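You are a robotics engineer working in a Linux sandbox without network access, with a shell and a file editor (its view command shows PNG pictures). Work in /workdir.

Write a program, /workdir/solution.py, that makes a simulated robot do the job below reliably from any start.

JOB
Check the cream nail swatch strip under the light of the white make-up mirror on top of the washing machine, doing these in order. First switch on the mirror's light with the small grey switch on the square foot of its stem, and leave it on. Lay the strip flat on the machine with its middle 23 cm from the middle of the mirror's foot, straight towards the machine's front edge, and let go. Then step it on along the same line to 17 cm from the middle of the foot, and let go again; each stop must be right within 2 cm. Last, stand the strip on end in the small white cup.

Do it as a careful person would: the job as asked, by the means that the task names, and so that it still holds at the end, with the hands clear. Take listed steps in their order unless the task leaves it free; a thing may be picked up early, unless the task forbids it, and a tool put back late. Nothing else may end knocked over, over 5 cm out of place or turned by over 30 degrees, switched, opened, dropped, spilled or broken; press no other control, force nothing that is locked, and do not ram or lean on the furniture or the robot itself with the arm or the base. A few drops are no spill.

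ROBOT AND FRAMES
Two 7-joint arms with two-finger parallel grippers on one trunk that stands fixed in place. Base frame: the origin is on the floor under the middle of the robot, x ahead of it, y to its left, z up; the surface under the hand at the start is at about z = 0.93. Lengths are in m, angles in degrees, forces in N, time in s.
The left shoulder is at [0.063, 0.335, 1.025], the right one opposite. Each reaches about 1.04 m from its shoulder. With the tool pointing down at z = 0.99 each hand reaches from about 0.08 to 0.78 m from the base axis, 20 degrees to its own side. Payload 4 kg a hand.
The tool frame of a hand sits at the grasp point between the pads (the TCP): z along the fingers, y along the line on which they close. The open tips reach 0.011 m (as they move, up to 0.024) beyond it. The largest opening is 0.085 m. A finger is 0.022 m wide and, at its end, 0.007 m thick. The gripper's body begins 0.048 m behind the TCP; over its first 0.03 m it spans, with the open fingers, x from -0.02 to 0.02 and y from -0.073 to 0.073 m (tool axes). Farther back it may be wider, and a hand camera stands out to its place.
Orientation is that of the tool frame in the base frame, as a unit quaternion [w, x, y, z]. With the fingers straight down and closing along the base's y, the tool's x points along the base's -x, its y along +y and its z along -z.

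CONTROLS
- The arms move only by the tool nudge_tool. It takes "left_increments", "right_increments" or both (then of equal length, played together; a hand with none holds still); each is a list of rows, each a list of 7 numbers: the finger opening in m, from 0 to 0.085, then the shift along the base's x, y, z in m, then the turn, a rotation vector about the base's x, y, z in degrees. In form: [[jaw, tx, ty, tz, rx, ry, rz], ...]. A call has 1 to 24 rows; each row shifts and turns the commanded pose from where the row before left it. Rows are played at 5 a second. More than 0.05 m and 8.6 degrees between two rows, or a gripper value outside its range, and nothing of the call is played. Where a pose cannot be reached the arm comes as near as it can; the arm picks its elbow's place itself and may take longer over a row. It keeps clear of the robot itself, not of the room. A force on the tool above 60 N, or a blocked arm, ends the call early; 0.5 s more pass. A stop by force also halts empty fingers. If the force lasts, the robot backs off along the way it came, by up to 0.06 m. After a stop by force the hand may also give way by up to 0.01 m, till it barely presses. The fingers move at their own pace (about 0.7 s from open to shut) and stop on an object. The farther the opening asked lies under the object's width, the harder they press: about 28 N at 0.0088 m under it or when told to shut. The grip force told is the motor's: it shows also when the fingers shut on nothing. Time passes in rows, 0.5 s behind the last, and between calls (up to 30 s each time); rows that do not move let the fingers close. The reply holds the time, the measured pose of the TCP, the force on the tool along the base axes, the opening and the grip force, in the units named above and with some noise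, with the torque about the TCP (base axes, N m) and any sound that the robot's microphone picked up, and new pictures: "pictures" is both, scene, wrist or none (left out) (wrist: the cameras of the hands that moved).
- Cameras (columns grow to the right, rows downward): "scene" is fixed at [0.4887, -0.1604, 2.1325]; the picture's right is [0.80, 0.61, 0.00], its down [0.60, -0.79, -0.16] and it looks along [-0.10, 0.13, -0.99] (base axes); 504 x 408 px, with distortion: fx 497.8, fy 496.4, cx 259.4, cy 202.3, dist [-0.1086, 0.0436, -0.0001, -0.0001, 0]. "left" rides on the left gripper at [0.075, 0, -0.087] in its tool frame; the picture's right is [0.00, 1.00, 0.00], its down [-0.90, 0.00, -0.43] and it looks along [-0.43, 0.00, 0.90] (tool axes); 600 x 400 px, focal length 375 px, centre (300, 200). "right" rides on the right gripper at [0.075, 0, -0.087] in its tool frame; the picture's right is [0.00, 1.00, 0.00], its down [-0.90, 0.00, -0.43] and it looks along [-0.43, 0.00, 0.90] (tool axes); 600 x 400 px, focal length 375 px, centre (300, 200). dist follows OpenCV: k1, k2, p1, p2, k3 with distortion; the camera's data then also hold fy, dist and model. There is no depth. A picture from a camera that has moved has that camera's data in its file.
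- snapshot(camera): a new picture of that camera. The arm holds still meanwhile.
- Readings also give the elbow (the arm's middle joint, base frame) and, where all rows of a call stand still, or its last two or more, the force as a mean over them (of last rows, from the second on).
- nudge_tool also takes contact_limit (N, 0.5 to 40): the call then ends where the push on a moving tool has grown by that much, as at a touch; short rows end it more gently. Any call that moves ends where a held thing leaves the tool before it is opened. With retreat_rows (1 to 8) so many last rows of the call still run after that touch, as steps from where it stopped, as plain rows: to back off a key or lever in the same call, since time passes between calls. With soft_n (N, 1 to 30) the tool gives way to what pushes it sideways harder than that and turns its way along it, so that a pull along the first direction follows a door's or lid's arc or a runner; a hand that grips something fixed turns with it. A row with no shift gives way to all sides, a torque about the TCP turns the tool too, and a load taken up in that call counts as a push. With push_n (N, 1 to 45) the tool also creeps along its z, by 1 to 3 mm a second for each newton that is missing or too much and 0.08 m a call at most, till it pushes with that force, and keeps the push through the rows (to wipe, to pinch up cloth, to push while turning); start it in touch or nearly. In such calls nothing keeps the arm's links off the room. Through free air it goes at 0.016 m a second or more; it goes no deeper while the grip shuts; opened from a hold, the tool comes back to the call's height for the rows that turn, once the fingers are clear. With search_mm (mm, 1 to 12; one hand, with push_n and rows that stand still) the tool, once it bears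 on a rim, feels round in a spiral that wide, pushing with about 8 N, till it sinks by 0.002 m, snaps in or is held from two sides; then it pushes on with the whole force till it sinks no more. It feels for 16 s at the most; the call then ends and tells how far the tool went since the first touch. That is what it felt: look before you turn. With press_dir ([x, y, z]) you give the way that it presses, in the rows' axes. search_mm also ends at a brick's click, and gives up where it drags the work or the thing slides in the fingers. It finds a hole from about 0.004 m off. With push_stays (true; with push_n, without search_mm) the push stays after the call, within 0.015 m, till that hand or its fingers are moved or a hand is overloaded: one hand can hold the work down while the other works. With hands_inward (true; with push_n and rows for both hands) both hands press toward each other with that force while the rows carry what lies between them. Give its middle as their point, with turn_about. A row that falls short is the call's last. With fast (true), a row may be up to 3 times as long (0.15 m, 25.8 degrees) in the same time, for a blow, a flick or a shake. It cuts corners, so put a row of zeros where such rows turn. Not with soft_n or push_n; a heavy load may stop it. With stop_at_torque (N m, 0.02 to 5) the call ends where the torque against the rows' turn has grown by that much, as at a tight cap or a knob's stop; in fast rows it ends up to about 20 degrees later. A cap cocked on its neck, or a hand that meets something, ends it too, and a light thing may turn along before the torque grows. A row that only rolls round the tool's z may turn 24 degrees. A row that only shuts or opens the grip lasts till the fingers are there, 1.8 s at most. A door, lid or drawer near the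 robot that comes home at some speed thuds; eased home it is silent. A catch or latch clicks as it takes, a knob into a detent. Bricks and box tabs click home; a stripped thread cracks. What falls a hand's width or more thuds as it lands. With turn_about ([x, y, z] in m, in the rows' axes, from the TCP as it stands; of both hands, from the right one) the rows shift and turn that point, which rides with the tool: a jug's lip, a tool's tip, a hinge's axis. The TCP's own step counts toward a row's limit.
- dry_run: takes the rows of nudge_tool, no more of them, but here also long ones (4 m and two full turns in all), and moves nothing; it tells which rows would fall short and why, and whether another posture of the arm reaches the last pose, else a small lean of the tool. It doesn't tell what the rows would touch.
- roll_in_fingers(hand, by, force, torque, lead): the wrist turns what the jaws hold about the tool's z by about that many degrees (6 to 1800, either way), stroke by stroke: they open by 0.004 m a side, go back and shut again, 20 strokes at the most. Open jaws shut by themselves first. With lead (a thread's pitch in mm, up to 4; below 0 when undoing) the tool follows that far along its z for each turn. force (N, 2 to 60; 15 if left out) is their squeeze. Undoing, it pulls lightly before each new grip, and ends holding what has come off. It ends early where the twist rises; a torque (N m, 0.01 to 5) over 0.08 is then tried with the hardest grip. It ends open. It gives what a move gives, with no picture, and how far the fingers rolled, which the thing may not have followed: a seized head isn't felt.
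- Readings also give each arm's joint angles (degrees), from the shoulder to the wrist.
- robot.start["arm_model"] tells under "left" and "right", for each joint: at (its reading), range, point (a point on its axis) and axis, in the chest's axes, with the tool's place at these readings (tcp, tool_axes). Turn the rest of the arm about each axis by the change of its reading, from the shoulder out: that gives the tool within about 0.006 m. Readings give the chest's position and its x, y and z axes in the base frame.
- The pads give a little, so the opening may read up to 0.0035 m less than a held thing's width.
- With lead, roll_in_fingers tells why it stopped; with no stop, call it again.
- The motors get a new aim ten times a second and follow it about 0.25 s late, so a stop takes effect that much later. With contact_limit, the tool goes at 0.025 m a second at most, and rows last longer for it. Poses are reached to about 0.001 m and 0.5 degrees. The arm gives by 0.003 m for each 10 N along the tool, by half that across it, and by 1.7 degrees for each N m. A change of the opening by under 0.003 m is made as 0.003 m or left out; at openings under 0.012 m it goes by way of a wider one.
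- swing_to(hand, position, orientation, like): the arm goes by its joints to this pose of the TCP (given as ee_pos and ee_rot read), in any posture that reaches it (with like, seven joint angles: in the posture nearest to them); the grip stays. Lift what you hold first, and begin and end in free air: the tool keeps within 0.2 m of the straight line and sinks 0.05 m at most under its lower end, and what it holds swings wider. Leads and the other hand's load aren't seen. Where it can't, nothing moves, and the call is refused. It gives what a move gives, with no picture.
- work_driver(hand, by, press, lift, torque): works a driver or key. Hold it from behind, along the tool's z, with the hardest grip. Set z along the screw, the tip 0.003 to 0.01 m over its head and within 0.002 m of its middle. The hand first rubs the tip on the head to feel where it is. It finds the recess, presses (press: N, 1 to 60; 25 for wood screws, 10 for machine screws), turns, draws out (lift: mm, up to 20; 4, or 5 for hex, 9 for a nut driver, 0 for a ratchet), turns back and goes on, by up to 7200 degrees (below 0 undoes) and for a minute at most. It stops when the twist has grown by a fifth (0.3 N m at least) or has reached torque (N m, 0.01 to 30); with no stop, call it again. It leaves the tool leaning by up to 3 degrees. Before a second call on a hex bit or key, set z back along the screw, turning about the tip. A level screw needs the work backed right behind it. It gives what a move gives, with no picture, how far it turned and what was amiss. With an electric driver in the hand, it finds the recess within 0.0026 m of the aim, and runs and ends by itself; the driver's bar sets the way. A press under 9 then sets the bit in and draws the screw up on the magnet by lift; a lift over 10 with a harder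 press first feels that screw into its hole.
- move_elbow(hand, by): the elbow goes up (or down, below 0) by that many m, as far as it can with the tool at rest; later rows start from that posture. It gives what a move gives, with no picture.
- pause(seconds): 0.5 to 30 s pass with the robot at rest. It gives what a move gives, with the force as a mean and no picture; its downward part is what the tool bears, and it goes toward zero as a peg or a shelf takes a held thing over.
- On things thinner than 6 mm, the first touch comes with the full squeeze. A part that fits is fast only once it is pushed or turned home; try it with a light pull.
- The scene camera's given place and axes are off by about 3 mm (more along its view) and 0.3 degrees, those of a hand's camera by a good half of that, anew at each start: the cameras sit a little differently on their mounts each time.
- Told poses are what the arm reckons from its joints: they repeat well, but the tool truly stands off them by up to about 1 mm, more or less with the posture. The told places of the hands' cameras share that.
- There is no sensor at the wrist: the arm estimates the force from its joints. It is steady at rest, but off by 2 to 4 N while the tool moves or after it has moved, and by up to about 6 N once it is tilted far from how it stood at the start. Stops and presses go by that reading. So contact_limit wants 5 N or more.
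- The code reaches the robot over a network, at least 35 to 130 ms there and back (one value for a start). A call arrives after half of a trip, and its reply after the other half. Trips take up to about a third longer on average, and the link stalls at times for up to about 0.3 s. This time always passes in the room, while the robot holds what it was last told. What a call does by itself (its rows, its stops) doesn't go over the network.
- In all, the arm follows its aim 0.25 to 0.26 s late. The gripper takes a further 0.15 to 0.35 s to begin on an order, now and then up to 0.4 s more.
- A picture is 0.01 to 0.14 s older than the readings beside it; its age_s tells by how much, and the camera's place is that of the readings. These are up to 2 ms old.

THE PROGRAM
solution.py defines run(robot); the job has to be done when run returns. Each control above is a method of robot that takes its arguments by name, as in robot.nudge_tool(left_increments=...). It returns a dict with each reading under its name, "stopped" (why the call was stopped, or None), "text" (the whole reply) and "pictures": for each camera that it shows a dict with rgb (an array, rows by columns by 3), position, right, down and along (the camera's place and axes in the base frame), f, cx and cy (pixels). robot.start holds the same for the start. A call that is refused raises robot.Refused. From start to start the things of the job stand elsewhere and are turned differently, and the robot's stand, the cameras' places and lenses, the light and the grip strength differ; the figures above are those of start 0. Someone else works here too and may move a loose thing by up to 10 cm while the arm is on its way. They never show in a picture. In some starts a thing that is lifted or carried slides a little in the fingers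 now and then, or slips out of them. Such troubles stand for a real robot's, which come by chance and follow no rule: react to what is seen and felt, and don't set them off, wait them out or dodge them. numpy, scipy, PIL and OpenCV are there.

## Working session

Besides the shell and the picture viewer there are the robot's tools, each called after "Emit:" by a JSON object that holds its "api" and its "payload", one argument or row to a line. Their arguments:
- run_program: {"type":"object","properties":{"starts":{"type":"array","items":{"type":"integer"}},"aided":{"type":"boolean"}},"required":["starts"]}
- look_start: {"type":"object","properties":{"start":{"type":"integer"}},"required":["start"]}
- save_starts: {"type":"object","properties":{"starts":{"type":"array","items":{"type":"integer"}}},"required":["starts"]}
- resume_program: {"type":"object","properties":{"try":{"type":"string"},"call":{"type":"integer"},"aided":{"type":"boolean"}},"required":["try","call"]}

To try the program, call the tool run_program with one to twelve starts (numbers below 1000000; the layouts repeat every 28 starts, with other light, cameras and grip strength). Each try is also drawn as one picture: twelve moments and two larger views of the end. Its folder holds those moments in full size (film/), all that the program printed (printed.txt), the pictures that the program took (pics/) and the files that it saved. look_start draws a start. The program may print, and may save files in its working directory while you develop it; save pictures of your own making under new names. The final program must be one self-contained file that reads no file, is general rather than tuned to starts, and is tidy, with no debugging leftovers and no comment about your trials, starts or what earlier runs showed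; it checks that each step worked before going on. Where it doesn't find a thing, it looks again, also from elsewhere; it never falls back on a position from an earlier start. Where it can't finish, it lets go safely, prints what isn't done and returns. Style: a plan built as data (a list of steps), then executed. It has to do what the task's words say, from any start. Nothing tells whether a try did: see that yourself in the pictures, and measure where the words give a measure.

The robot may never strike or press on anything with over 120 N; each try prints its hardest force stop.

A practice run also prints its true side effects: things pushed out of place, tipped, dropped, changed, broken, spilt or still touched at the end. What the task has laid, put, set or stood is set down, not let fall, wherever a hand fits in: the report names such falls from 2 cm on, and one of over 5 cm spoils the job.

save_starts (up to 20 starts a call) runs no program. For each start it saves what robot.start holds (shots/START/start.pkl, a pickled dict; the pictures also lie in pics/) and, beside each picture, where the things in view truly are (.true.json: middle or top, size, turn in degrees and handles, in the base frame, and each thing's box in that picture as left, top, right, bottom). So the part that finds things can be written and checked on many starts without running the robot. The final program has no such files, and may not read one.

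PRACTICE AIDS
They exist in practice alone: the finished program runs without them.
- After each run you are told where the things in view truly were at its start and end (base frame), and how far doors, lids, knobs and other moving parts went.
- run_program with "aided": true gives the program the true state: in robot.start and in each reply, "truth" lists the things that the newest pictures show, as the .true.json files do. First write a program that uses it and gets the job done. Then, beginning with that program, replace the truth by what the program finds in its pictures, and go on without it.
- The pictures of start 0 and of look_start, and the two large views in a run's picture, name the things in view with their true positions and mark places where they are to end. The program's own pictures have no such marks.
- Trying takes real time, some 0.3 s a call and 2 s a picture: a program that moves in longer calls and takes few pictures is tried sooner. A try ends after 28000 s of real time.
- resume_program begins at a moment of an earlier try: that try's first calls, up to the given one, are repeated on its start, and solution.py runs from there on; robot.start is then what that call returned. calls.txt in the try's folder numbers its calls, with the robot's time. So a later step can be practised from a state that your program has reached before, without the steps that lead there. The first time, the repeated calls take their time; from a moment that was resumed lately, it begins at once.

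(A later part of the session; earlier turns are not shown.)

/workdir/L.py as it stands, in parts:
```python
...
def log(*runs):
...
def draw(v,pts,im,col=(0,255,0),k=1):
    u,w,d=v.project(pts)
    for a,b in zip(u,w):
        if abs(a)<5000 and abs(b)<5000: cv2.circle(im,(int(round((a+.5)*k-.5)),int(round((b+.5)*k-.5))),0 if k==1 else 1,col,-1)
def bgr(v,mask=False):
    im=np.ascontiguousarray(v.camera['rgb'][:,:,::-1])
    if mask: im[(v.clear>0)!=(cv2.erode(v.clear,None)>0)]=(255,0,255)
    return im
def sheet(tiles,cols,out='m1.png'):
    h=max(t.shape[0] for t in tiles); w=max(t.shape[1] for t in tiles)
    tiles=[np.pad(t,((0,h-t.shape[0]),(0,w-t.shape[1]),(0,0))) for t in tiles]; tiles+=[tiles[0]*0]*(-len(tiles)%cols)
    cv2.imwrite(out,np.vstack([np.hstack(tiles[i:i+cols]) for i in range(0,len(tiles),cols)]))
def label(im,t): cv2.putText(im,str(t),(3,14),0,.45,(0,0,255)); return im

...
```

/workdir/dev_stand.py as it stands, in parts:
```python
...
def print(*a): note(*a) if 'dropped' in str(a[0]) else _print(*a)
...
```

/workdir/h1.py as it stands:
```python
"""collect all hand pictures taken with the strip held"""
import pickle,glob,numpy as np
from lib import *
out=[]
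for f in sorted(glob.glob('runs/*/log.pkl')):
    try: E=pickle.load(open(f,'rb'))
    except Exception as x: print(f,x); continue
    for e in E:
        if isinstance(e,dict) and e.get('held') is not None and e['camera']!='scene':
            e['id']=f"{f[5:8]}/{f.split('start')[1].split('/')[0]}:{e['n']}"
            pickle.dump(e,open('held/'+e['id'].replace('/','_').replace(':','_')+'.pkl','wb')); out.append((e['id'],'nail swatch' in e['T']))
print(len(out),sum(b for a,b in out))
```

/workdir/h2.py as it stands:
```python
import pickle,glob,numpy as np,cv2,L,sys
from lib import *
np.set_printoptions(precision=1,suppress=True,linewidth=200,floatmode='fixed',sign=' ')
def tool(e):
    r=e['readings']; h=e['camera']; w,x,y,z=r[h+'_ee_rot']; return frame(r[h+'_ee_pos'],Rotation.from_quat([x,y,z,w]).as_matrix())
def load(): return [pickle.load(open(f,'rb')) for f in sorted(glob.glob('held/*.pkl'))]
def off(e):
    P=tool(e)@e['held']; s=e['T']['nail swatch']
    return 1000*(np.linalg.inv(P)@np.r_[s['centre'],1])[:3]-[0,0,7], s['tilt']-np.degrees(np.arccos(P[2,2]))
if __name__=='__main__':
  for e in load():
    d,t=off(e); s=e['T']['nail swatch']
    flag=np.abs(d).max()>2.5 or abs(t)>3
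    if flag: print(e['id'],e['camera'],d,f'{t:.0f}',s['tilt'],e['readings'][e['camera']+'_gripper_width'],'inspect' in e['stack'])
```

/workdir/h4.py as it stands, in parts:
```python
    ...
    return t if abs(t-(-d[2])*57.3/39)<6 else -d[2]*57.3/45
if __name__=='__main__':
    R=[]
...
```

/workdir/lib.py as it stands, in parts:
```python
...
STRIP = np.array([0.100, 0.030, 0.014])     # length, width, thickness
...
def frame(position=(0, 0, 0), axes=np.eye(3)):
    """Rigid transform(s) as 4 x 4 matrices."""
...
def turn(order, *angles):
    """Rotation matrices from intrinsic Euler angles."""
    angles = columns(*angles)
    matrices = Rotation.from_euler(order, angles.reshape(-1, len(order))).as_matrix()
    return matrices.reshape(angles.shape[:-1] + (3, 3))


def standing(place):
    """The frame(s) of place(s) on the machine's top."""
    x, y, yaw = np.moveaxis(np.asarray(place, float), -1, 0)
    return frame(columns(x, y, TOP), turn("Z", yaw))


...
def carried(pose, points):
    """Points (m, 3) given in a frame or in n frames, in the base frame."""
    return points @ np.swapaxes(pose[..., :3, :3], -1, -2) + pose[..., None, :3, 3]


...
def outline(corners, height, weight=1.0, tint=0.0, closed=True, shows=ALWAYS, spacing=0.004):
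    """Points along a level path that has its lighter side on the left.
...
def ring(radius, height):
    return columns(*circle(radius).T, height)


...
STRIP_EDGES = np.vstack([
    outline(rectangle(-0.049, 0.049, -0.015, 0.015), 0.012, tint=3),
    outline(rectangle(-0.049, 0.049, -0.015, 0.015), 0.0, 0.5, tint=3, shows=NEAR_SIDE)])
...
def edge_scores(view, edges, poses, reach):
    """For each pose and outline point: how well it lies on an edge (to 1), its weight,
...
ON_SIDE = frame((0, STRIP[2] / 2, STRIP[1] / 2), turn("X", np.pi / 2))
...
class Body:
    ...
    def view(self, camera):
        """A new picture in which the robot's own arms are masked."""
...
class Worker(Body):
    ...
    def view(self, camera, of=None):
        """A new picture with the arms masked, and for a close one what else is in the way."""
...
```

Emit:
{"api": "run_program", "payload": {
  "starts": [1400,1403,1405,1407,1410,1413,1416,1418,1421,1424],
  "aided": true
}}

```text
start 1400: the program ran to its end; ended at 75 s after 32 calls; force stops 0; side effects: none; picture: runs/037_start1400/film.png
truly, at the start (base frame, m): mirror light switch middle [0.7, -0.114, 0.958], turned to -0.0 degrees (shut 0.0, open 24.0); nail swatch middle [0.368, -0.072, 0.937], turned 90.0 degrees; washer top top [0.625, -0.025, 0.93], turned -90.0 degrees; rinsing cup middle [0.507, 0.134, 0.968], turned 37.0 degrees; make-up mirror head middle [0.663, -0.055, 1.13], turned to 0.0 degrees (shut 0.0, open 60.0); washer soap drawer middle [0.377, 0.191, 0.85], slid to 0.0 (shut 0.0, open 0.2); washer power button middle [0.294, -0.205, 0.84], slid to -0.0 (shut 0.0, open 0.002); gel polish pot middle [0.57, -0.283, 0.939], turned 0.0 degrees; washer program dial middle [0.286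, -0.02, 0.856], turned to -0.0 degrees (shut 0.0, open 315.0); make-up mirror lid middle [0.633, -0.117, 0.956], turned to -0.0 degrees (shut 0.0, open 92.0); washer start button middle [0.294, -0.31, 0.84], slid to -0.0 (shut 0.0, open 0.002); make-up mirror middle [0.663, -0.081, 1.03], turned 0.0 degrees
truly, at the end (base frame, m): mirror light switch middle [0.7, -0.114, 0.958], turned to -0.0 degrees (shut 0.0, open 24.0); nail swatch middle [0.505, 0.135, 0.989], turned -170.0 degrees; washer top top [0.625, -0.025, 0.93], turned -90.0 degrees; rinsing cup middle [0.507, 0.134, 0.968], turned 37.0 degrees; lint screen middle [0.45, -0.54, 0.954], turned 0.0 degrees; dryer water tank middle [0.368, -0.482, 0.848], slid to 0.0 (shut 0.0, open 0.2); gel polish pot middle [0.57, -0.283, 0.939], turned 0.0 degrees; washer soap drawer middle [0.377, 0.191, 0.85], slid to 0.0 (shut 0.0, open 0.2); water heater dial middle [0.435, 0.748, 0.96], turned to 90.0 degrees (shut 0.0, open 180.0); dryer program dial middle [0.286, -0.695, 0.856], turned to -0.0 degrees (shut 0.0, open 315.0)
truly, parts that move: mirror light switch turns from 0 (shut) to 24 (open) degrees: -0 at the start, -0 to -0 on the way, -0 at the end; make-up mirror head turns from 0 (shut) to 60 (open) degrees: 0 at the start, 0 to 0 on the way, 0 at the end; washer soap drawer slides from 0 (shut) to 200 (open) mm: 0 at the start, 0 to 0 on the way, 0 at the end; washer power button slides from 0 (shut) to 2 (open) mm: -0 at the start, -0 to -0 on the way, -0 at the end; washer program dial turns from 0 (shut) to 315 (open) degrees: -0 at the start, -0 to -0 on the way, -0 at the end; make-up mirror lid turns from 0 (shut) to 92 (open) degrees: -0 at the start, -0 to -0 on the way, -0 at the end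; washer start button slides from 0 (shut) to 2 (open) mm: -0 at the start, -0 to -0 on the way, -0 at the end; water heater dial turns from 0 (shut) to 180 (open) degrees: 90 at the start, 90 to 90 on the way, 90 at the end

start 1403: the program ran to its end; ended at 76 s after 32 calls; force stops 0; side effects: none; picture: runs/037_start1403/film.png
truly, at the start (base frame, m): mirror light switch middle [0.94, -0.098, 0.958], turned to -0.0 degrees (shut 0.0, open 24.0); nail swatch middle [0.549, -0.33, 0.937], turned 90.0 degrees; washer top top [0.725, -0.025, 0.93], turned -90.0 degrees; rinsing cup middle [0.453, 0.216, 0.968], turned -112.0 degrees; washer program dial middle [0.386, -0.02, 0.856], turned to -0.0 degrees (shut 0.0, open 315.0); washer soap drawer middle [0.477, 0.191, 0.85], slid to 0.0 (shut 0.0, open 0.2); washer power button middle [0.394, -0.205, 0.84], slid to -0.0 (shut 0.0, open 0.002); washer start button middle [0.394, -0.31, 0.84], slid to -0.0 (shut 0.0, open 0.002); gel polish pot middle [0.67, -0.208, 0.939], turned 0.0 degrees
truly, at the end (base frame, m): mirror light switch middle [0.94, -0.098, 0.958], turned to -0.0 degrees (shut 0.0, open 24.0); nail swatch middle [0.455, 0.217, 0.989], turned 30.0 degrees; washer top top [0.725, -0.025, 0.93], turned -90.0 degrees; rinsing cup middle [0.453, 0.216, 0.968], turned -111.0 degrees; lint screen middle [0.55, -0.54, 0.954], turned 0.0 degrees; washer start button middle [0.394, -0.31, 0.84], slid to -0.0 (shut 0.0, open 0.002); dryer water tank middle [0.468, -0.482, 0.848], slid to 0.0 (shut 0.0, open 0.2); washer power button middle [0.394, -0.205, 0.84], slid to -0.0 (shut 0.0, open 0.002); washer soap drawer middle [0.477, 0.191, 0.85], slid to 0.0 (shut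 0.0, open 0.2); dryer program dial middle [0.386, -0.695, 0.856], turned to -0.0 degrees (shut 0.0, open 315.0)
truly, parts that move: mirror light switch turns from 0 (shut) to 24 (open) degrees: -0 at the start, -0 to -0 on the way, -0 at the end; washer program dial turns from 0 (shut) to 315 (open) degrees: -0 at the start, -0 to -0 on the way, -0 at the end; washer soap drawer slides from 0 (shut) to 200 (open) mm: 0 at the start, 0 to 0 on the way, 0 at the end; washer power button slides from 0 (shut) to 2 (open) mm: -0 at the start, -0 to -0 on the way, -0 at the end; washer start button slides from 0 (shut) to 2 (open) mm: -0 at the start, -0 to -0 on the way, -0 at the end; dryer water tank slides from 0 (shut) to 200 (open) mm: 0 at the start, 0 to 0 on the way, 0 at the end; dryer program dial turns from 0 (shut) to 315 (open) degrees: -0 at the start, -0 to -0 on the way, -0 at the end; make-up mirror lid turns from 0 (shut) to 92 (open) degrees: -0 at the start, -0 to -0 on the way, -0 at the end

start 1405: the program ran to its end; ended at 110 s after 47 calls; force stops 0; side effects: none; picture: runs/037_start1405/film.png
truly, at the start (base frame, m): mirror light switch middle [0.708, 0.168, 0.958], turned to -0.0 degrees (shut 0.0, open 24.0); nail swatch middle [0.356, -0.311, 0.937], turned 90.0 degrees; washer top top [0.625, -0.025, 0.93], turned -90.0 degrees; rinsing cup middle [0.406, -0.065, 0.968], turned 93.0 degrees; gel polish pot middle [0.531, -0.31, 0.939], turned 0.0 degrees; make-up mirror head middle [0.671, 0.227, 1.13], turned to 0.0 degrees (shut 0.0, open 60.0); washer program dial middle [0.286, -0.02, 0.856], turned to -0.0 degrees (shut 0.0, open 315.0); washer power button middle [0.294, -0.205, 0.84], slid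 to -0.0 (shut 0.0, open 0.002); washer soap drawer middle [0.377, 0.191, 0.85], slid to 0.0 (shut 0.0, open 0.2); washer start button middle [0.294, -0.31, 0.84], slid to -0.0 (shut 0.0, open 0.002); make-up mirror lid middle [0.641, 0.165, 0.956], turned to -0.0 degrees (shut 0.0, open 92.0); make-up mirror middle [0.671, 0.201, 1.03], turned 0.0 degrees
truly, at the end (base frame, m): mirror light switch middle [0.708, 0.168, 0.958], turned to -0.0 degrees (shut 0.0, open 24.0); nail swatch middle [0.409, -0.067, 0.989], turned 10.0 degrees; washer top top [0.625, -0.025, 0.93], turned -90.0 degrees; rinsing cup middle [0.406, -0.065, 0.968], turned 93.0 degrees; lint screen middle [0.45, -0.54, 0.954], turned 0.0 degrees; gel polish pot middle [0.531, -0.31, 0.939], turned 0.0 degrees; dryer water tank middle [0.368, -0.482, 0.848], slid to 0.0 (shut 0.0, open 0.2); washer soap drawer middle [0.377, 0.191, 0.85], slid to 0.0 (shut 0.0, open 0.2); make-up mirror head middle [0.671, 0.227, 1.13], turned to 0.0 degrees (shut 0.0, open 60.0); water heater dial middle [0.435, 0.748, 0.96], turned to 90.0 degrees (shut 0.0, open 180.0); dryer program dial middle [0.286, -0.695, 0.856], turned to -0.0 degrees (shut 0.0, open 315.0); make-up mirror lid middle [0.641, 0.165, 0.956], turned to -0.0 degrees (shut 0.0, open 92.0); make-up mirror middle [0.671, 0.201, 1.03], turned 0.0 degrees
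truly, parts that move: mirror light switch turns from 0 (shut) to 24 (open) degrees: -0 at the start, -0 to -0 on the way, -0 at the end; make-up mirror head turns from 0 (shut) to 60 (open) degrees: 0 at the start, 0 to 0 on the way, 0 at the end; washer program dial turns from 0 (shut) to 315 (open) degrees: -0 at the start, -0 to -0 on the way, -0 at the end; washer power button slides from 0 (shut) to 2 (open) mm: -0 at the start, -0 to -0 on the way, -0 at the end; washer soap drawer slides from 0 (shut) to 200 (open) mm: 0 at the start, 0 to 0 on the way, 0 at the end; washer start button slides from 0 (shut) to 2 (open) mm: -0 at the start, -0 to -0 on the way, -0 at the end; make-up mirror lid turns from 0 (shut) to 92 (open) degrees: -0 at the start, -0 to -0 on the way, -0 at the end; water heater dial turns from 0 (shut) to 180 (open) degrees: 90 at the start, 90 to 90 on the way, 90 at the end

start 1407: the program ran to its end; ended at 90 s after 42 calls; force stops 0; side effects: none; picture: runs/037_start1407/film.png
truly, at the start (base frame, m): mirror light switch middle [0.909, 0.003, 0.958], turned to -0.0 degrees (shut 0.0, open 24.0); nail swatch middle [0.479, -0.243, 0.937], turned 90.0 degrees; washer top top [0.675, 0.025, 0.93], turned -90.0 degrees; rinsing cup middle [0.489, 0.308, 0.968], turned -94.0 degrees; washer power button middle [0.344, -0.155, 0.84], slid to -0.0 (shut 0.0, open 0.002); washer program dial middle [0.336, 0.03, 0.856], turned to -0.0 degrees (shut 0.0, open 315.0); washer soap drawer middle [0.427, 0.241, 0.85], slid to 0.0 (shut 0.0, open 0.2); washer start button middle [0.344, -0.26, 0.84], slid to -0.0 (shut 0.0, open 0.002); gel polish pot middle [0.671, -0.26, 0.939], turned 0.0 degrees
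truly, at the end (base frame, m): mirror light switch middle [0.909, 0.003, 0.958], turned to -0.0 degrees (shut 0.0, open 24.0); nail swatch middle [0.489, 0.313, 0.989], turned 10.0 degrees; washer top top [0.675, 0.025, 0.93], turned -90.0 degrees; rinsing cup middle [0.489, 0.308, 0.968], turned -93.0 degrees; lint screen middle [0.5, -0.49, 0.954], turned 0.0 degrees; dryer water tank middle [0.418, -0.432, 0.848], slid to 0.0 (shut 0.0, open 0.2); lint ball middle [0.47, -0.65, 0.935], turned 150.0 degrees; washer soap drawer middle [0.427, 0.241, 0.85], slid to 0.0 (shut 0.0, open 0.2); dryer program dial middle [0.336, -0.645, 0.856], turned to -0.0 degrees (shut 0.0, open 315.0); washer power button middle [0.344, -0.155, 0.84], slid to -0.0 (shut 0.0, open 0.002); gel polish pot middle [0.671, -0.26, 0.939], turned 0.0 degrees
truly, parts that move: mirror light switch turns from 0 (shut) to 24 (open) degrees: -0 at the start, -0 to -0 on the way, -0 at the end; washer power button slides from 0 (shut) to 2 (open) mm: -0 at the start, -0 to -0 on the way, -0 at the end; washer program dial turns from 0 (shut) to 315 (open) degrees: -0 at the start, -0 to -0 on the way, -0 at the end; washer soap drawer slides from 0 (shut) to 200 (open) mm: 0 at the start, 0 to 0 on the way, 0 at the end; washer start button slides from 0 (shut) to 2 (open) mm: -0 at the start, -0 to -0 on the way, -0 at the end; dryer water tank slides from 0 (shut) to 200 (open) mm: 0 at the start, 0 to 0 on the way, 0 at the end; make-up mirror lid turns from 0 (shut) to 92 (open) degrees: -0 at the start, -0 to -0 on the way, -0 at the end; make-up mirror head turns from 0 (shut) to 60 (open) degrees: 0 at the start, 0 to 0 on the way, 0 at the end

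start 1410: the program ran to its end; ended at 138 s after 47 calls; force stops 0; side effects: none; picture: runs/037_start1410/film.png
truly, at the start (base frame, m): mirror light switch middle [0.891, -0.113, 0.958], turned to -0.0 degrees (shut 0.0, open 24.0); nail swatch middle [0.526, -0.194, 0.937], turned 90.0 degrees; washer top top [0.725, -0.025, 0.93], turned -90.0 degrees; rinsing cup middle [0.779, 0.148, 0.968], turned 166.0 degrees; washer program dial middle [0.386, -0.02, 0.856], turned to -0.0 degrees (shut 0.0, open 315.0); washer power button middle [0.394, -0.205, 0.84], slid to -0.0 (shut 0.0, open 0.002); washer soap drawer middle [0.477, 0.191, 0.85], slid to 0.0 (shut 0.0, open 0.2); washer start button middle [0.394, -0.31, 0.84], slid to -0.0 (shut 0.0, open 0.002)
truly, at the end (base frame, m): mirror light switch middle [0.891, -0.113, 0.958], turned to -0.0 degrees (shut 0.0, open 24.0); nail swatch middle [0.715, 0.154, 0.98], turned -150.0 degrees; washer top top [0.725, -0.025, 0.93], turned -90.0 degrees; rinsing cup middle [0.779, 0.148, 0.968], turned 166.0 degrees; lint screen middle [0.55, -0.54, 0.954], turned 0.0 degrees; washer start button middle [0.394, -0.31, 0.84], slid to -0.0 (shut 0.0, open 0.002); dryer water tank middle [0.468, -0.482, 0.848], slid to 0.0 (shut 0.0, open 0.2); washer power button middle [0.394, -0.205, 0.84], slid to -0.0 (shut 0.0, open 0.002); washer soap drawer middle [0.477, 0.191, 0.85], slid to 0.0 (shut 0.0, open 0.2); dryer program dial middle [0.386, -0.695, 0.856], turned to -0.0 degrees (shut 0.0, open 315.0)
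truly, parts that move: mirror light switch turns from 0 (shut) to 24 (open) degrees: -0 at the start, -0 to -0 on the way, -0 at the end; washer program dial turns from 0 (shut) to 315 (open) degrees: -0 at the start, -0 to -0 on the way, -0 at the end; washer power button slides from 0 (shut) to 2 (open) mm: -0 at the start, -0 to -0 on the way, -0 at the end; washer soap drawer slides from 0 (shut) to 200 (open) mm: 0 at the start, 0 to 0 on the way, 0 at the end; washer start button slides from 0 (shut) to 2 (open) mm: -0 at the start, -0 to -0 on the way, -0 at the end; dryer water tank slides from 0 (shut) to 200 (open) mm: 0 at the start, 0 to 0 on the way, 0 at the end; make-up mirror lid turns from 0 (shut) to 92 (open) degrees: -0 at the start, -0 to -0 on the way, -0 at the end; make-up mirror head turns from 0 (shut) to 60 (open) degrees: 0 at the start, 0 to 0 on the way, 0 at the end
SB pivots: stopped in row 1 (left hand): the held thing left the tool; the commanded pose is now the measured one
SB pivots: the strip isn't where it was expected
SB pivots: the strip isn't where it was expected
Not done: pivots

start 1413: the program ran to its end; ended at 189 s after 75 calls; force stops 0; side effects: none; picture: runs/037_start1413/film.png
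truly, at the start (base frame, m): mirror light switch middle [0.684, -0.096, 0.958], turned to -0.0 degrees (shut 0.0, open 24.0); nail swatch middle [0.633, -0.155, 0.937], turned 90.0 degrees; washer top top [0.675, -0.025, 0.93], turned -90.0 degrees; rinsing cup middle [0.436, 0.208, 0.968], turned 159.0 degrees; make-up mirror head middle [0.647, -0.037, 1.13], turned to 0.0 degrees (shut 0.0, open 60.0); washer power button middle [0.344, -0.205, 0.84], slid to -0.0 (shut 0.0, open 0.002); washer program dial middle [0.336, -0.02, 0.856], turned to -0.0 degrees (shut 0.0, open 315.0); washer soap drawer middle [0.427, 0.191, 0.85], slid to 0.0 (shut 0.0, open 0.2); make-up mirror lid middle [0.617, -0.099, 0.956], turned to -0.0 degrees (shut 0.0, open 92.0); washer start button middle [0.344, -0.31, 0.84], slid to -0.0 (shut 0.0, open 0.002); make-up mirror middle [0.647, -0.063, 1.03], turned 0.0 degrees
truly, at the end (base frame, m): mirror light switch middle [0.684, -0.096, 0.958], turned to -0.0 degrees (shut 0.0, open 24.0); nail swatch middle [0.438, 0.207, 0.989], turned -50.0 degrees; washer top top [0.675, -0.025, 0.93], turned -90.0 degrees; rinsing cup middle [0.436, 0.208, 0.968], turned 159.0 degrees; lint screen middle [0.5, -0.54, 0.954], turned 0.0 degrees; dryer water tank middle [0.418, -0.482, 0.848], slid to 0.0 (shut 0.0, open 0.2); washer soap drawer middle [0.427, 0.191, 0.85], slid to 0.0 (shut 0.0, open 0.2); dryer program dial middle [0.336, -0.695, 0.856], turned to -0.0 degrees (shut 0.0, open 315.0); water heater dial middle [0.485, 0.748, 0.96], turned to 90.0 degrees (shut 0.0, open 180.0)
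truly, parts that move: mirror light switch turns from 0 (shut) to 24 (open) degrees: -0 at the start, -0 to -0 on the way, -0 at the end; make-up mirror head turns from 0 (shut) to 60 (open) degrees: 0 at the start, 0 to 0 on the way, 0 at the end; washer power button slides from 0 (shut) to 2 (open) mm: -0 at the start, -0 to -0 on the way, -0 at the end; washer program dial turns from 0 (shut) to 315 (open) degrees: -0 at the start, -0 to -0 on the way, -0 at the end; washer soap drawer slides from 0 (shut) to 200 (open) mm: 0 at the start, 0 to 0 on the way, 0 at the end; make-up mirror lid turns from 0 (shut) to 92 (open) degrees: -0 at the start, -0 to -0 on the way, -0 at the end; washer start button slides from 0 (shut) to 2 (open) mm: -0 at the start, -0 to -0 on the way, -0 at the end; dryer water tank slides from 0 (shut) to 200 (open) mm: 0 at the start, 0 to 0 on the way, 0 at the end
SB pivots: stopped in row 19 (right hand): the held thing left the tool; the commanded pose is now the measured one

start 1416: the program ran to its end; ended at 138 s after 59 calls; force stops 0; side effects: none; picture: runs/037_start1416/film.png
truly, at the start (base frame, m): mirror light switch middle [0.766, 0.051, 0.958], turned to -0.0 degrees (shut 0.0, open 24.0); nail swatch middle [0.502, -0.14, 0.937], turned 90.0 degrees; washer top top [0.675, -0.025, 0.93], turned -90.0 degrees; rinsing cup middle [0.786, 0.27, 0.968], turned 167.0 degrees; washer program dial middle [0.336, -0.02, 0.856], turned to -0.0 degrees (shut 0.0, open 315.0); washer soap drawer middle [0.427, 0.191, 0.85], slid to 0.0 (shut 0.0, open 0.2); washer power button middle [0.344, -0.205, 0.84], slid to -0.0 (shut 0.0, open 0.002); make-up mirror head middle [0.729, 0.11, 1.13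], turned to 0.0 degrees (shut 0.0, open 60.0); washer start button middle [0.344, -0.31, 0.84], slid to -0.0 (shut 0.0, open 0.002); make-up mirror lid middle [0.699, 0.048, 0.956], turned to -0.0 degrees (shut 0.0, open 92.0)
truly, at the end (base frame, m): mirror light switch middle [0.766, 0.051, 0.958], turned to -0.0 degrees (shut 0.0, open 24.0); nail swatch middle [0.781, 0.278, 0.989], turned -130.0 degrees; washer top top [0.675, -0.025, 0.93], turned -90.0 degrees; rinsing cup middle [0.786, 0.27, 0.968], turned 167.0 degrees; lint screen middle [0.5, -0.54, 0.954], turned 0.0 degrees; dryer water tank middle [0.418, -0.482, 0.848], slid to 0.0 (shut 0.0, open 0.2); washer soap drawer middle [0.427, 0.191, 0.85], slid to 0.0 (shut 0.0, open 0.2); dryer program dial middle [0.336, -0.695, 0.856], turned to -0.0 degrees (shut 0.0, open 315.0)
truly, parts that move: mirror light switch turns from 0 (shut) to 24 (open) degrees: -0 at the start, -0 to -0 on the way, -0 at the end; washer program dial turns from 0 (shut) to 315 (open) degrees: -0 at the start, -0 to -0 on the way, -0 at the end; washer soap drawer slides from 0 (shut) to 200 (open) mm: 0 at the start, 0 to 0 on the way, 0 at the end; washer power button slides from 0 (shut) to 2 (open) mm: -0 at the start, -0 to -0 on the way, -0 at the end; make-up mirror head turns from 0 (shut) to 60 (open) degrees: 0 at the start, 0 to 0 on the way, 0 at the end; washer start button slides from 0 (shut) to 2 (open) mm: -0 at the start, -0 to -0 on the way, -0 at the end; make-up mirror lid turns from 0 (shut) to 92 (open) degrees: -0 at the start, -0 to -0 on the way, -0 at the end; dryer water tank slides from 0 (shut) to 200 (open) mm: 0 at the start, 0 to 0 on the way, 0 at the end
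SB pivots: stopped in row 4 (left hand): the held thing left the tool; the commanded pose is now the measured one

start 1418: the program ran to its end; ended at 79 s after 32 calls; force stops 0; side effects: none; picture: runs/037_start1418/film.png
truly, at the start (base frame, m): mirror light switch middle [0.793, -0.038, 0.958], turned to -0.0 degrees (shut 0.0, open 24.0); nail swatch middle [0.578, -0.234, 0.937], turned 90.0 degrees; washer top top [0.675, -0.025, 0.93], turned -90.0 degrees; rinsing cup middle [0.378, -0.024, 0.968], turned 135.0 degrees; washer power button middle [0.344, -0.205, 0.84], slid to -0.0 (shut 0.0, open 0.002); washer program dial middle [0.336, -0.02, 0.856], turned to -0.0 degrees (shut 0.0, open 315.0); washer start button middle [0.344, -0.31, 0.84], slid to -0.0 (shut 0.0, open 0.002); washer soap drawer middle [0.427, 0.191, 0.85], slid to 0.0 (shut 0.0, open 0.2); make-up mirror head middle [0.756, 0.021, 1.13], turned to 0.0 degrees (shut 0.0, open 60.0); gel polish pot middle [0.667, -0.31, 0.939], turned 0.0 degrees
truly, at the end (base frame, m): mirror light switch middle [0.793, -0.038, 0.958], turned to -0.0 degrees (shut 0.0, open 24.0); nail swatch middle [0.38, -0.021, 0.989], turned 10.0 degrees; washer top top [0.675, -0.025, 0.93], turned -90.0 degrees; rinsing cup middle [0.378, -0.024, 0.968], turned 135.0 degrees; lint screen middle [0.5, -0.54, 0.954], turned 0.0 degrees; dryer water tank middle [0.418, -0.482, 0.848], slid to 0.0 (shut 0.0, open 0.2); washer power button middle [0.344, -0.205, 0.84], slid to -0.0 (shut 0.0, open 0.002); washer soap drawer middle [0.427, 0.191, 0.85], slid to 0.0 (shut 0.0, open 0.2); dryer program dial middle [0.336, -0.695, 0.856], turned to -0.0 degrees (shut 0.0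, open 315.0); gel polish pot middle [0.667, -0.31, 0.939], turned 0.0 degrees
truly, parts that move: mirror light switch turns from 0 (shut) to 24 (open) degrees: -0 at the start, -0 to -0 on the way, -0 at the end; washer power button slides from 0 (shut) to 2 (open) mm: -0 at the start, -0 to -0 on the way, -0 at the end; washer program dial turns from 0 (shut) to 315 (open) degrees: -0 at the start, -0 to -0 on the way, -0 at the end; washer start button slides from 0 (shut) to 2 (open) mm: -0 at the start, -0 to -0 on the way, -0 at the end; washer soap drawer slides from 0 (shut) to 200 (open) mm: 0 at the start, 0 to 0 on the way, 0 at the end; make-up mirror head turns from 0 (shut) to 60 (open) degrees: 0 at the start, 0 to 0 on the way, 0 at the end; dryer water tank slides from 0 (shut) to 200 (open) mm: 0 at the start, 0 to 0 on the way, 0 at the end; dryer program dial turns from 0 (shut) to 315 (open) degrees: -0 at the start, -0 to -0 on the way, -0 at the end

start 1421: the program ran to its end; ended at 92 s after 34 calls; force stops 0; side effects: none; picture: runs/037_start1421/film.png
truly, at the start (base frame, m): mirror light switch middle [0.695, 0.08, 0.958], turned to -0.0 degrees (shut 0.0, open 24.0); nail swatch middle [0.464, 0.032, 0.937], turned 90.0 degrees; washer top top [0.625, 0.025, 0.93], turned -90.0 degrees; rinsing cup middle [0.331, 0.151, 0.968], turned 91.0 degrees; make-up mirror head middle [0.658, 0.139, 1.13], turned to 0.0 degrees (shut 0.0, open 60.0); washer program dial middle [0.286, 0.03, 0.856], turned to -0.0 degrees (shut 0.0, open 315.0); gel polish pot middle [0.519, -0.26, 0.939], turned 0.0 degrees; make-up mirror lid middle [0.628, 0.077, 0.956], turned to -0.0 degrees (shut 0.0, open 92.0);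 washer power button middle [0.294, -0.155, 0.84], slid to -0.0 (shut 0.0, open 0.002); washer soap drawer middle [0.377, 0.241, 0.85], slid to 0.0 (shut 0.0, open 0.2); make-up mirror middle [0.658, 0.113, 1.03], turned 0.0 degrees; washer start button middle [0.294, -0.26, 0.84], slid to -0.0 (shut 0.0, open 0.002)
truly, at the end (base frame, m): mirror light switch middle [0.695, 0.08, 0.958], turned to -0.0 degrees (shut 0.0, open 24.0); nail swatch middle [0.331, 0.153, 0.989], turned 10.0 degrees; washer top top [0.625, 0.025, 0.93], turned -90.0 degrees; rinsing cup middle [0.331, 0.151, 0.968], turned 92.0 degrees; lint screen middle [0.45, -0.49, 0.954], turned 0.0 degrees; dryer water tank middle [0.368, -0.432, 0.848], slid to 0.0 (shut 0.0, open 0.2); gel polish pot middle [0.519, -0.26, 0.939], turned 0.0 degrees; lint ball middle [0.42, -0.65, 0.935], turned 150.0 degrees; washer soap drawer middle [0.377, 0.241, 0.85], slid to 0.0 (shut 0.0, open 0.2); dryer program dial middle [0.286, -0.645, 0.856], turned to -0.0 degrees (shut 0.0, open 315.0); washer power button middle [0.294, -0.155, 0.84], slid to -0.0 (shut 0.0, open 0.002); make-up mirror head middle [0.658, 0.139, 1.13], turned to 0.0 degrees (shut 0.0, open 60.0); water heater dial middle [0.435, 0.798, 0.96], turned to 90.0 degrees (shut 0.0, open 180.0)
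truly, parts that move: mirror light switch turns from 0 (shut) to 24 (open) degrees: -0 at the start, -0 to -0 on the way, -0 at the end; make-up mirror head turns from 0 (shut) to 60 (open) degrees: 0 at the start, 0 to 0 on the way, 0 at the end; washer program dial turns from 0 (shut) to 315 (open) degrees: -0 at the start, -0 to -0 on the way, -0 at the end; make-up mirror lid turns from 0 (shut) to 92 (open) degrees: -0 at the start, -0 to -0 on the way, -0 at the end; washer power button slides from 0 (shut) to 2 (open) mm: -0 at the start, -0 to -0 on the way, -0 at the end; washer soap drawer slides from 0 (shut) to 200 (open) mm: 0 at the start, 0 to 0 on the way, 0 at the end; washer start button slides from 0 (shut) to 2 (open) mm: -0 at the start, -0 to -0 on the way, -0 at the end; water heater dial turns from 0 (shut) to 180 (open) degrees: 90 at the start, 90 to 90 on the way, 90 at the end

start 1424: the program ran to its end; ended at 114 s after 46 calls; force stops 0; side effects: none; picture: runs/037_start1424/film.png
truly, at the start (base frame, m): mirror light switch middle [0.717, 0.082, 0.958], turned to -0.0 degrees (shut 0.0, open 24.0); nail swatch middle [0.402, -0.006, 0.937], turned 90.0 degrees; washer top top [0.625, -0.075, 0.93], turned -90.0 degrees; rinsing cup middle [0.367, 0.225, 0.968], turned -45.0 degrees; washer program dial middle [0.286, -0.07, 0.856], turned to -0.0 degrees (shut 0.0, open 315.0); washer soap drawer middle [0.377, 0.141, 0.85], slid to 0.0 (shut 0.0, open 0.2); make-up mirror head middle [0.68, 0.141, 1.13], turned to 0.0 degrees (shut 0.0, open 60.0); gel polish pot middle [0.57, -0.305, 0.939], turned 0.0 degrees; washer power button middle [0.294, -0.255, 0.84], slid to -0.0 (shut 0.0, open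 0.002); make-up mirror lid middle [0.65, 0.079, 0.956], turned to -0.0 degrees (shut 0.0, open 92.0); make-up mirror middle [0.68, 0.115, 1.03], turned 0.0 degrees; washer start button middle [0.294, -0.36, 0.84], slid to -0.0 (shut 0.0, open 0.002)
truly, at the end (base frame, m): mirror light switch middle [0.717, 0.082, 0.958], turned to -0.0 degrees (shut 0.0, open 24.0); nail swatch middle [0.376, 0.199, 0.989], turned -171.0 degrees; washer top top [0.625, -0.075, 0.93], turned -90.0 degrees; rinsing cup middle [0.374, 0.197, 0.968], turned -42.0 degrees; lint screen middle [0.45, -0.59, 0.954], turned 0.0 degrees; dryer water tank middle [0.368, -0.532, 0.848], slid to 0.0 (shut 0.0, open 0.2); gel polish pot middle [0.57, -0.305, 0.939], turned 0.0 degrees; washer soap drawer middle [0.377, 0.141, 0.85], slid to 0.0 (shut 0.0, open 0.2); dryer program dial middle [0.286, -0.745, 0.856], turned to -0.0 degrees (shut 0.0, open 315.0); make-up mirror head middle [0.68, 0.141, 1.13], turned to 0.0 degrees (shut 0.0, open 60.0)
truly, parts that move: mirror light switch turns from 0 (shut) to 24 (open) degrees: -0 at the start, -0 to -0 on the way, -0 at the end; washer program dial turns from 0 (shut) to 315 (open) degrees: -0 at the start, -0 to -0 on the way, -0 at the end; washer soap drawer slides from 0 (shut) to 200 (open) mm: 0 at the start, 0 to 0 on the way, 0 at the end; make-up mirror head turns from 0 (shut) to 60 (open) degrees: 0 at the start, 0 to 0 on the way, 0 at the end; washer power button slides from 0 (shut) to 2 (open) mm: -0 at the start, -0 to -0 on the way, -0 at the end; make-up mirror lid turns from 0 (shut) to 92 (open) degrees: -0 at the start, -0 to -0 on the way, -0 at the end; washer start button slides from 0 (shut) to 2 (open) mm: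 -0 at the start, -0 to -0 on the way, -0 at the end; dryer water tank slides from 0 (shut) to 200 (open) mm: 0 at the start, 0 to 0 on the way, 0 at the end
SB pivots: stopped in row 19 (right hand): the held thing left the tool; the commanded pose is now the measured one
```

```bash
cd /workdir; cp final_v5.py solution.py; export OMP_NUM_THREADS=1; python h1.py; ls held | grep -c ^037
```

```text
259 259
55
```

```bash
cd /workdir; export OMP_NUM_THREADS=1; cat > h8.py <<'EOF'
from h4 import *
SW=np.radians(np.arange(-14,34))
def profile(view,T,held,width,reach=.0015,tint=0,ws=.5):
    poses=T@frame(axes=turn("Y",-SW))@held
    half,height=width/2,STRIP[1]+STRIP[2]-width-.0015
    def contrast(*ends):
        return np.abs(edge_scores(view,outline(ends,height,tint=tint,closed=False,spacing=.002),poses,reach)[0].mean(1))
    fit=contrast((.049,-.8*half),(.049,.8*half))
    for y in(-half,half): fit+=ws*(contrast((.036,y),(.046,y))-contrast((.051,y),(.061,y)))
    return fit
if __name__=='__main__':
  D=np.degrees(SW); R=[]
  for e in load():
    if 'inspect' in e['stack'] or e['id'].startswith('006'): continue
    flat=abs(e['held'][1,1])>.5; held=e['held'] if flat else e['held']@np.linalg.inv(ON_SIDE); v=L.view(e)
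    w=e['readings'][e['camera']+'_gripper_width']
    if w<.007: continue
    P=tool(e)@held; s=e['T']['nail swatch']; t=s['tilt']-np.degrees(np.arccos(P[2,2])) if flat else 0
    if 'pivots' in e['stack'][-3]: t=off(e)[0][2]*-57.3/42
    f=profile(v,tool(e),held,w); near=np.abs(D)<=5
    R.append((t,e['id'],D[f.argmax()],f.max(),f[near].max(),flat))
  for r in sorted(R):
    if abs(r[0])>4.5 or abs(r[2])>4 or r[4]<.8: print(f"{r[1]:15s} true {r[0]:5.1f} got {r[2]:4.0f} best {r[3]:.2f} near {r[4]:.2f}",'' if r[5] else 'side')
  print(len(R))
EOF
python h8.py; python brief.py 37 1424 1410; grep -n "snap" runs/037_start1424/dev.txt | cut -c1-150
```

```text
037/1403:24     true  -9.5 got   -7 best 0.65 near 0.35 
037/1421:26     true  -9.4 got   -8 best 0.86 near 0.47 
037/1407:33     true  -9.1 got   -9 best 0.92 near 0.54 
037/1413:66     true  -8.1 got  -10 best 1.19 near 0.54 
037/1405:39     true  -7.9 got  -10 best 0.66 near 0.46 
037/1400:24     true  -7.4 got   -8 best 1.18 near 0.40 
037/1424:40     true  -6.9 got   -8 best 1.09 near 0.54 
037/1418:24     true  -4.1 got   -8 best 0.84 near 0.50 
029/8:126       true  -2.1 got    2 best 0.77 near 0.77 
017/25:169      true  -0.2 got   20 best 0.99 near 0.94 
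029/2:128       true  -0.1 got   22 best 0.88 near 0.74 
028/1413:91     true  -0.1 got   -6 best 0.70 near 0.69 
035/14024:120   true  -0.0 got   -7 best 0.80 near 0.69 
034/14012:119   true  -0.0 got    0 best 0.79 near 0.79 
035/14010:77    true   0.0 got   -8 best 0.96 near 0.26 side
011/70:64       true   0.0 got    1 best 0.79 near 0.79 
029/12:118      true   0.1 got   21 best 0.98 near 0.87 
011/72:77       true   0.1 got    1 best 0.61 near 0.61 
037/1413:58     true   2.0 got    0 best 0.75 near 0.75 
016/3:210       true   3.1 got    3 best 0.80 near 0.80 
014/133:88      true   5.1 got    3 best 1.30 near 1.30 
037/1416:47     true   6.2 got    2 best 0.89 near 0.89 
037/1421:20     true   7.2 got    8 best 0.99 near 0.89 
037/1403:18     true   7.2 got    9 best 1.40 near 1.30 
037/1405:33     true   7.9 got    6 best 1.01 near 0.79 
028/8413:77     true   8.1 got    5 best 1.08 near 1.08 
037/1413:60     true   8.2 got    7 best 0.76 near 0.26 
037/1407:26     true   8.3 got    4 best 1.20 near 1.20 
037/1400:18     true   8.8 got    7 best 1.32 near 0.98 
037/1403:20     true   9.8 got    9 best 1.34 near 0.75 
037/1424:33     true  10.5 got    7 best 1.50 near 1.21 
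037/1421:22     true  10.7 got   12 best 1.09 near 0.99 
037/1405:35     true  11.4 got    9 best 1.40 near 0.43 
037/1416:49     true  11.4 got    6 best 1.08 near 0.92 
037/1407:28     true  11.7 got   11 best 0.60 near 0.53 
037/1418:18     true  12.0 got   -4 best 0.78 near 0.78 
037/1413:62     true  12.0 got   10 best 0.77 near 0.30 
037/1400:20     true  12.9 got   10 best 1.22 near 0.20 
037/1424:35     true  14.3 got   11 best 1.36 near 1.31 
037/1421:24     true  14.4 got   16 best 1.32 near 1.01 
037/1418:20     true  14.5 got    5 best 1.18 near 1.18 
037/1405:37     true  14.7 got   16 best 0.63 near 0.16 
037/1403:22     true  14.9 got   15 best 1.53 near 0.32 
037/1416:51     true  15.5 got   11 best 0.99 near 0.65 
037/1413:64     true  15.8 got   18 best 0.64 near 0.22 
037/1400:22     true  16.9 got   14 best 1.29 near 0.32 
037/1407:30     true  17.1 got   15 best 1.02 near -0.11 
037/1424:38     true  18.1 got    5 best 1.02 near 1.02 
037/1418:22     true  18.5 got   14 best 0.91 near 0.07 
036/14015:101   true  19.9 got   28 best 1.11 near 0.44 
118
== runs/037_start1410
5:Cleft,0.,0.8378,-0.039,0.,-1.0472,-3.1416,-0.06 5:Cleft,0.,0.8378,-0.039,0.,-1.0472,-3.1416,-0.06 9:strip 0.0 e[-2.2 0.2] 15:Cleft,-1.0472,-3.1416,-0.06 18:cup 0.0 e[0.2 1.1] 19:STOP stopped in row 1 (left hand): the held thing left the tool; the commanded pose is now the  19:NG LEFT THE TOOL; THE COMMANDED POSE IS NOW THE MEASURED ONE 28:CNone 28:CNone 28:Cleft,-0.5236,1.0472,0.033 28:Cleft,-0.5236,1.0472,0.033 32:HILE TRYING TO PIVOTS: THE STRIP ISN'T WHERE IT WAS EXPECTED 41:CNone 41:CNone 41:Cleft,-0.5236,0.7854,0. 41:Cleft,-0.5236,0.7854,0. 45:HILE TRYING TO PIVOTS: THE STRIP ISN'T WHERE IT WAS EXPECTED 47:NOT DONE: PIVOTS
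== runs/037_start1424
3:Cright,0.,0.5236,-0.039,0.,1.7453,3.1416,0.06 3:Cright,0.,0.5236,-0.039,0.,1.7453,3.1416,0.06 5:strip -0.1 e[-0.7 -2.3] 11:Cright,1.7453,3.1416,0.06 12:STOP stopped in row 19 (right hand): the held thing left the tool; the commanded pose is now th 12:NG LEFT THE TOOL; THE COMMANDED POSE IS NOW THE MEASURED ONE 16:Cright,0.,0.6981,-0.039,0.,2.0944,3.1416,0.06 16:Cright,0.,0.6981,-0.039,0.,2.0944,3.1416,0.06 18:strip -3.0 e[-0.3 -1.8] 24:Cright,1.7453,3.1416,-0.06 27:cup 0.0 e[-0.3 -1.9] 27:Cright,1.7453,3.1416,-0.06 29:cup 0.0 e[ 0.3 -2.6] 43:low 0.0052 DONE
3:  3 snap scene {'mirror': [0.68, 0.116], 'strip': [0.402, -0.006, 0.937], 'cup': [0.367, 0.225, 0.968], 'pot': [0.57, -0.305, 0.939]} (90.0, 0)
8:  5 snap right {'mirror': [0.68, 0.116], 'strip': [0.402, -0.006, 0.937], 'cup': [0.367, 0.225, 0.968], 'pot': [0.57, -0.305, 0.939]} (90.0, 0)
12:  8 snap right {'mirror': [0.68, 0.116], 'strip': [0.402, -0.006, 0.937], 'cup': [0.367, 0.225, 0.968], 'pot': [0.57, -0.305, 0.939]} (90.0, 0)
24:  16 snap scene {'mirror': [0.68, 0.116], 'strip': [0.384, 0.129, 0.937], 'cup': [0.367, 0.225, 0.968], 'pot': [0.57, -0.305, 0.939]} (-93.0, 178)
32:  18 snap right {'mirror': [0.68, 0.116], 'strip': [0.384, 0.129, 0.937], 'cup': [0.367, 0.225, 0.968]} (-93.0, 178)
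36:  21 snap right {'mirror': [0.68, 0.116], 'strip': [0.384, 0.129, 0.937], 'cup': [0.369, 0.188, 0.968]} (-93.0, 178)
45:  27 snap right {'mirror': [0.68, 0.116], 'strip': [0.432, 0.191, 1.072], 'cup': [0.374, 0.197, 0.968]} (-170.0, 96)
49:  29 snap right {'mirror': [0.68, 0.116], 'strip': [0.441, 0.16, 1.072], 'cup': [0.374, 0.197, 0.968]} (-170.0, 96)
52:  31 snap right {'mirror': [0.68, 0.116], 'strip': [0.374, 0.195, 1.072], 'cup': [0.374, 0.197, 0.968]} (-170.0, 88)
55:  33 snap right {'mirror': [0.68, 0.116], 'strip': [0.373, 0.201, 1.074], 'cup': [0.374, 0.197, 0.968]} (-171.0, 79)
57:  35 snap right {'mirror': [0.68, 0.116], 'strip': [0.372, 0.204, 1.076], 'cup': [0.374, 0.197, 0.968]} (-171.0, 75)
60:  38 snap right {'mirror': [0.68, 0.116], 'strip': [0.373, 0.208, 1.075], 'cup': [0.374, 0.197, 0.968]} (-171.0, 70)
62:  40 snap right {'mirror': [0.68, 0.116], 'strip': [0.377, 0.19, 1.067], 'cup': [0.374, 0.197, 0.968]} (-170.0, 98)
```

```bash
cd /workdir; export OMP_NUM_THREADS=1; sed -n 20,46p runs/037_start1424/dev.txt | cut -c1-200; cat > h9.py <<'EOF'
import L,pickle,sys,numpy as np,cv2
from lib import *
E={e['n']:e for e in pickle.load(open(f'runs/{sys.argv[1]}/log.pkl','rb'))}; tiles=[]
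for n in sys.argv[2:]:
    e=E[int(n)]; v=L.view(e); im=L.bgr(v,True).copy(); P=e['places']
    L.draw(v,carried(standing(P['cup']),np.vstack([ring(.03,.075),ring(.03,0)])),im)
    if 'strip' in P: L.draw(v,carried(standing(P['strip']),STRIP_EDGES[:,:3]),im,(0,0,255))
    tiles.append(L.label(im,n+' '+e['camera']))
L.sheet(tiles,3)
EOF
python h9.py 037_start1424 16 18 21
```

```text
Setback while trying to pivots: stopped in row 19 (right hand): the held thing left the tool; the commanded pose is now the measured one
  13 t44.4 nudge r [0.3321, -0.4194, 1.1533] q[18, -17, 30, 101, 4, 80, 22] w0.0 F[-1.8, 1.5, 0.8]  
  14 t45.4 swing r [0.3321, -0.419, 1.1519] q[14, -17, 28, 101, 3, 80, 23] w0.0 F[-1.1, 2.0, 1.3]  
  15 t47.2 nudge r [0.3321, -0.419, 1.1519] q[15, -17, 28, 101, 3, 80, 23] w0.0852 F[-1.1, 2.0, 1.3]  
  16 snap scene {'mirror': [0.68, 0.116], 'strip': [0.384, 0.129, 0.937], 'cup': [0.367, 0.225, 0.968], 'pot': [0.57, -0.305, 0.939]} (-93.0, 178)
  -> has_left 0.3s ('mirror', False)
  -> has_left 0.0s ('pot', False)
  -> has_left 0.0s ('cup', False)
  -> look 2.1s ('machine [ 0.301 -0.07 ] -0.1 | mirror [0.679 0.118] -0.2 e[-1.1  2.3] | pot [ 0.572 -0.298] 0.0 e[1.9 6.6] | cup [0.365 0.226] 0.0 e[-2.3  0.6] | strip [0.385 0.13 ] -2.7 e[1.  1.2]',
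  -> choose 3.0s ('right', array([[ 0.    ,  0.6981, -0.039 ,  0.    ,  2.0944,  3.1416,  0.06  ]]))
  -> choose 2.8s ('right', array([[ 0.    ,  0.6981, -0.039 ,  0.    ,  2.0944,  3.1416,  0.06  ]]))
  17 t60.2 nudge r [0.2902, 0.1348, 1.0545] q[57, 34, -49, 84, 62, 90, -116] w0.0852 F[-1.8, -0.6, 0.3]  
  18 snap right {'mirror': [0.68, 0.116], 'strip': [0.384, 0.129, 0.937], 'cup': [0.367, 0.225, 0.968]} (-93.0, 178)
  -> inspect 0.5s strip [0.384 0.127] -3.0 e[-0.3 -1.8]
  19 t62.4 nudge r [0.2897, 0.1345, 1.0553] q[57, 34, -49, 84, 63, 91, -116] w0.0464 F[-1.7, 0.2, 0.8]  
  20 t66.3 nudge r [0.3372, 0.1293, 0.9876] q[53, 38, -46, 91, 68, 82, -121] w0.0464 F[-3.2, -1.5, 0.8]  
  21 snap right {'mirror': [0.68, 0.116], 'strip': [0.384, 0.129, 0.937], 'cup': [0.369, 0.188, 0.968]} (-93.0, 178)
  -> has_left 0.5s ('strip', False)
  22 t69.6 nudge r [0.3366, 0.1293, 0.9579] q[54, 40, -45, 93, 69, 80, -124] w0.0464 F[-2.8, 1.2, 0.8]  
  -> lower 0.0s 0.0
  23 t71.1 nudge r [0.3366, 0.1294, 0.9582] q[54, 40, -45, 93, 69, 80, -124] w0.0304 F[-2.9, 1.1, 1.0]  
  24 t72.5 nudge r [0.337, 0.1291, 0.9885] q[53, 38, -45, 90, 67, 82, -120] w0.0304 F[-3.0, 0.7, -1.5]  
  -> choose 0.7s ('right', array([[ 1.7453,  3.1416, -0.06  ]]))
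  25 t78.0 nudge r [0.3859, 0.152, 1.0555] q[19, 23, -56, 102, 58, 36, -148] w0.0304 F[-3.5, 0.9, -1.4]  
  26 t82.7 nudge r [0.4331, 0.1761, 1.1227] q[4, 46, -75, 68, 20, 60, -142] w0.0304 F[-1.1, 0.6, -2.3]  
  27 snap right {'mirror': [0.68, 0.116], 'strip': [0.432, 0.191, 1.072], 'cup': [0.374, 0.197, 0.968]} (-170.0, 96)
  -> inspect 0.1s cup [0.374 0.195] 0.0 e[-0.3 -1.9]
```

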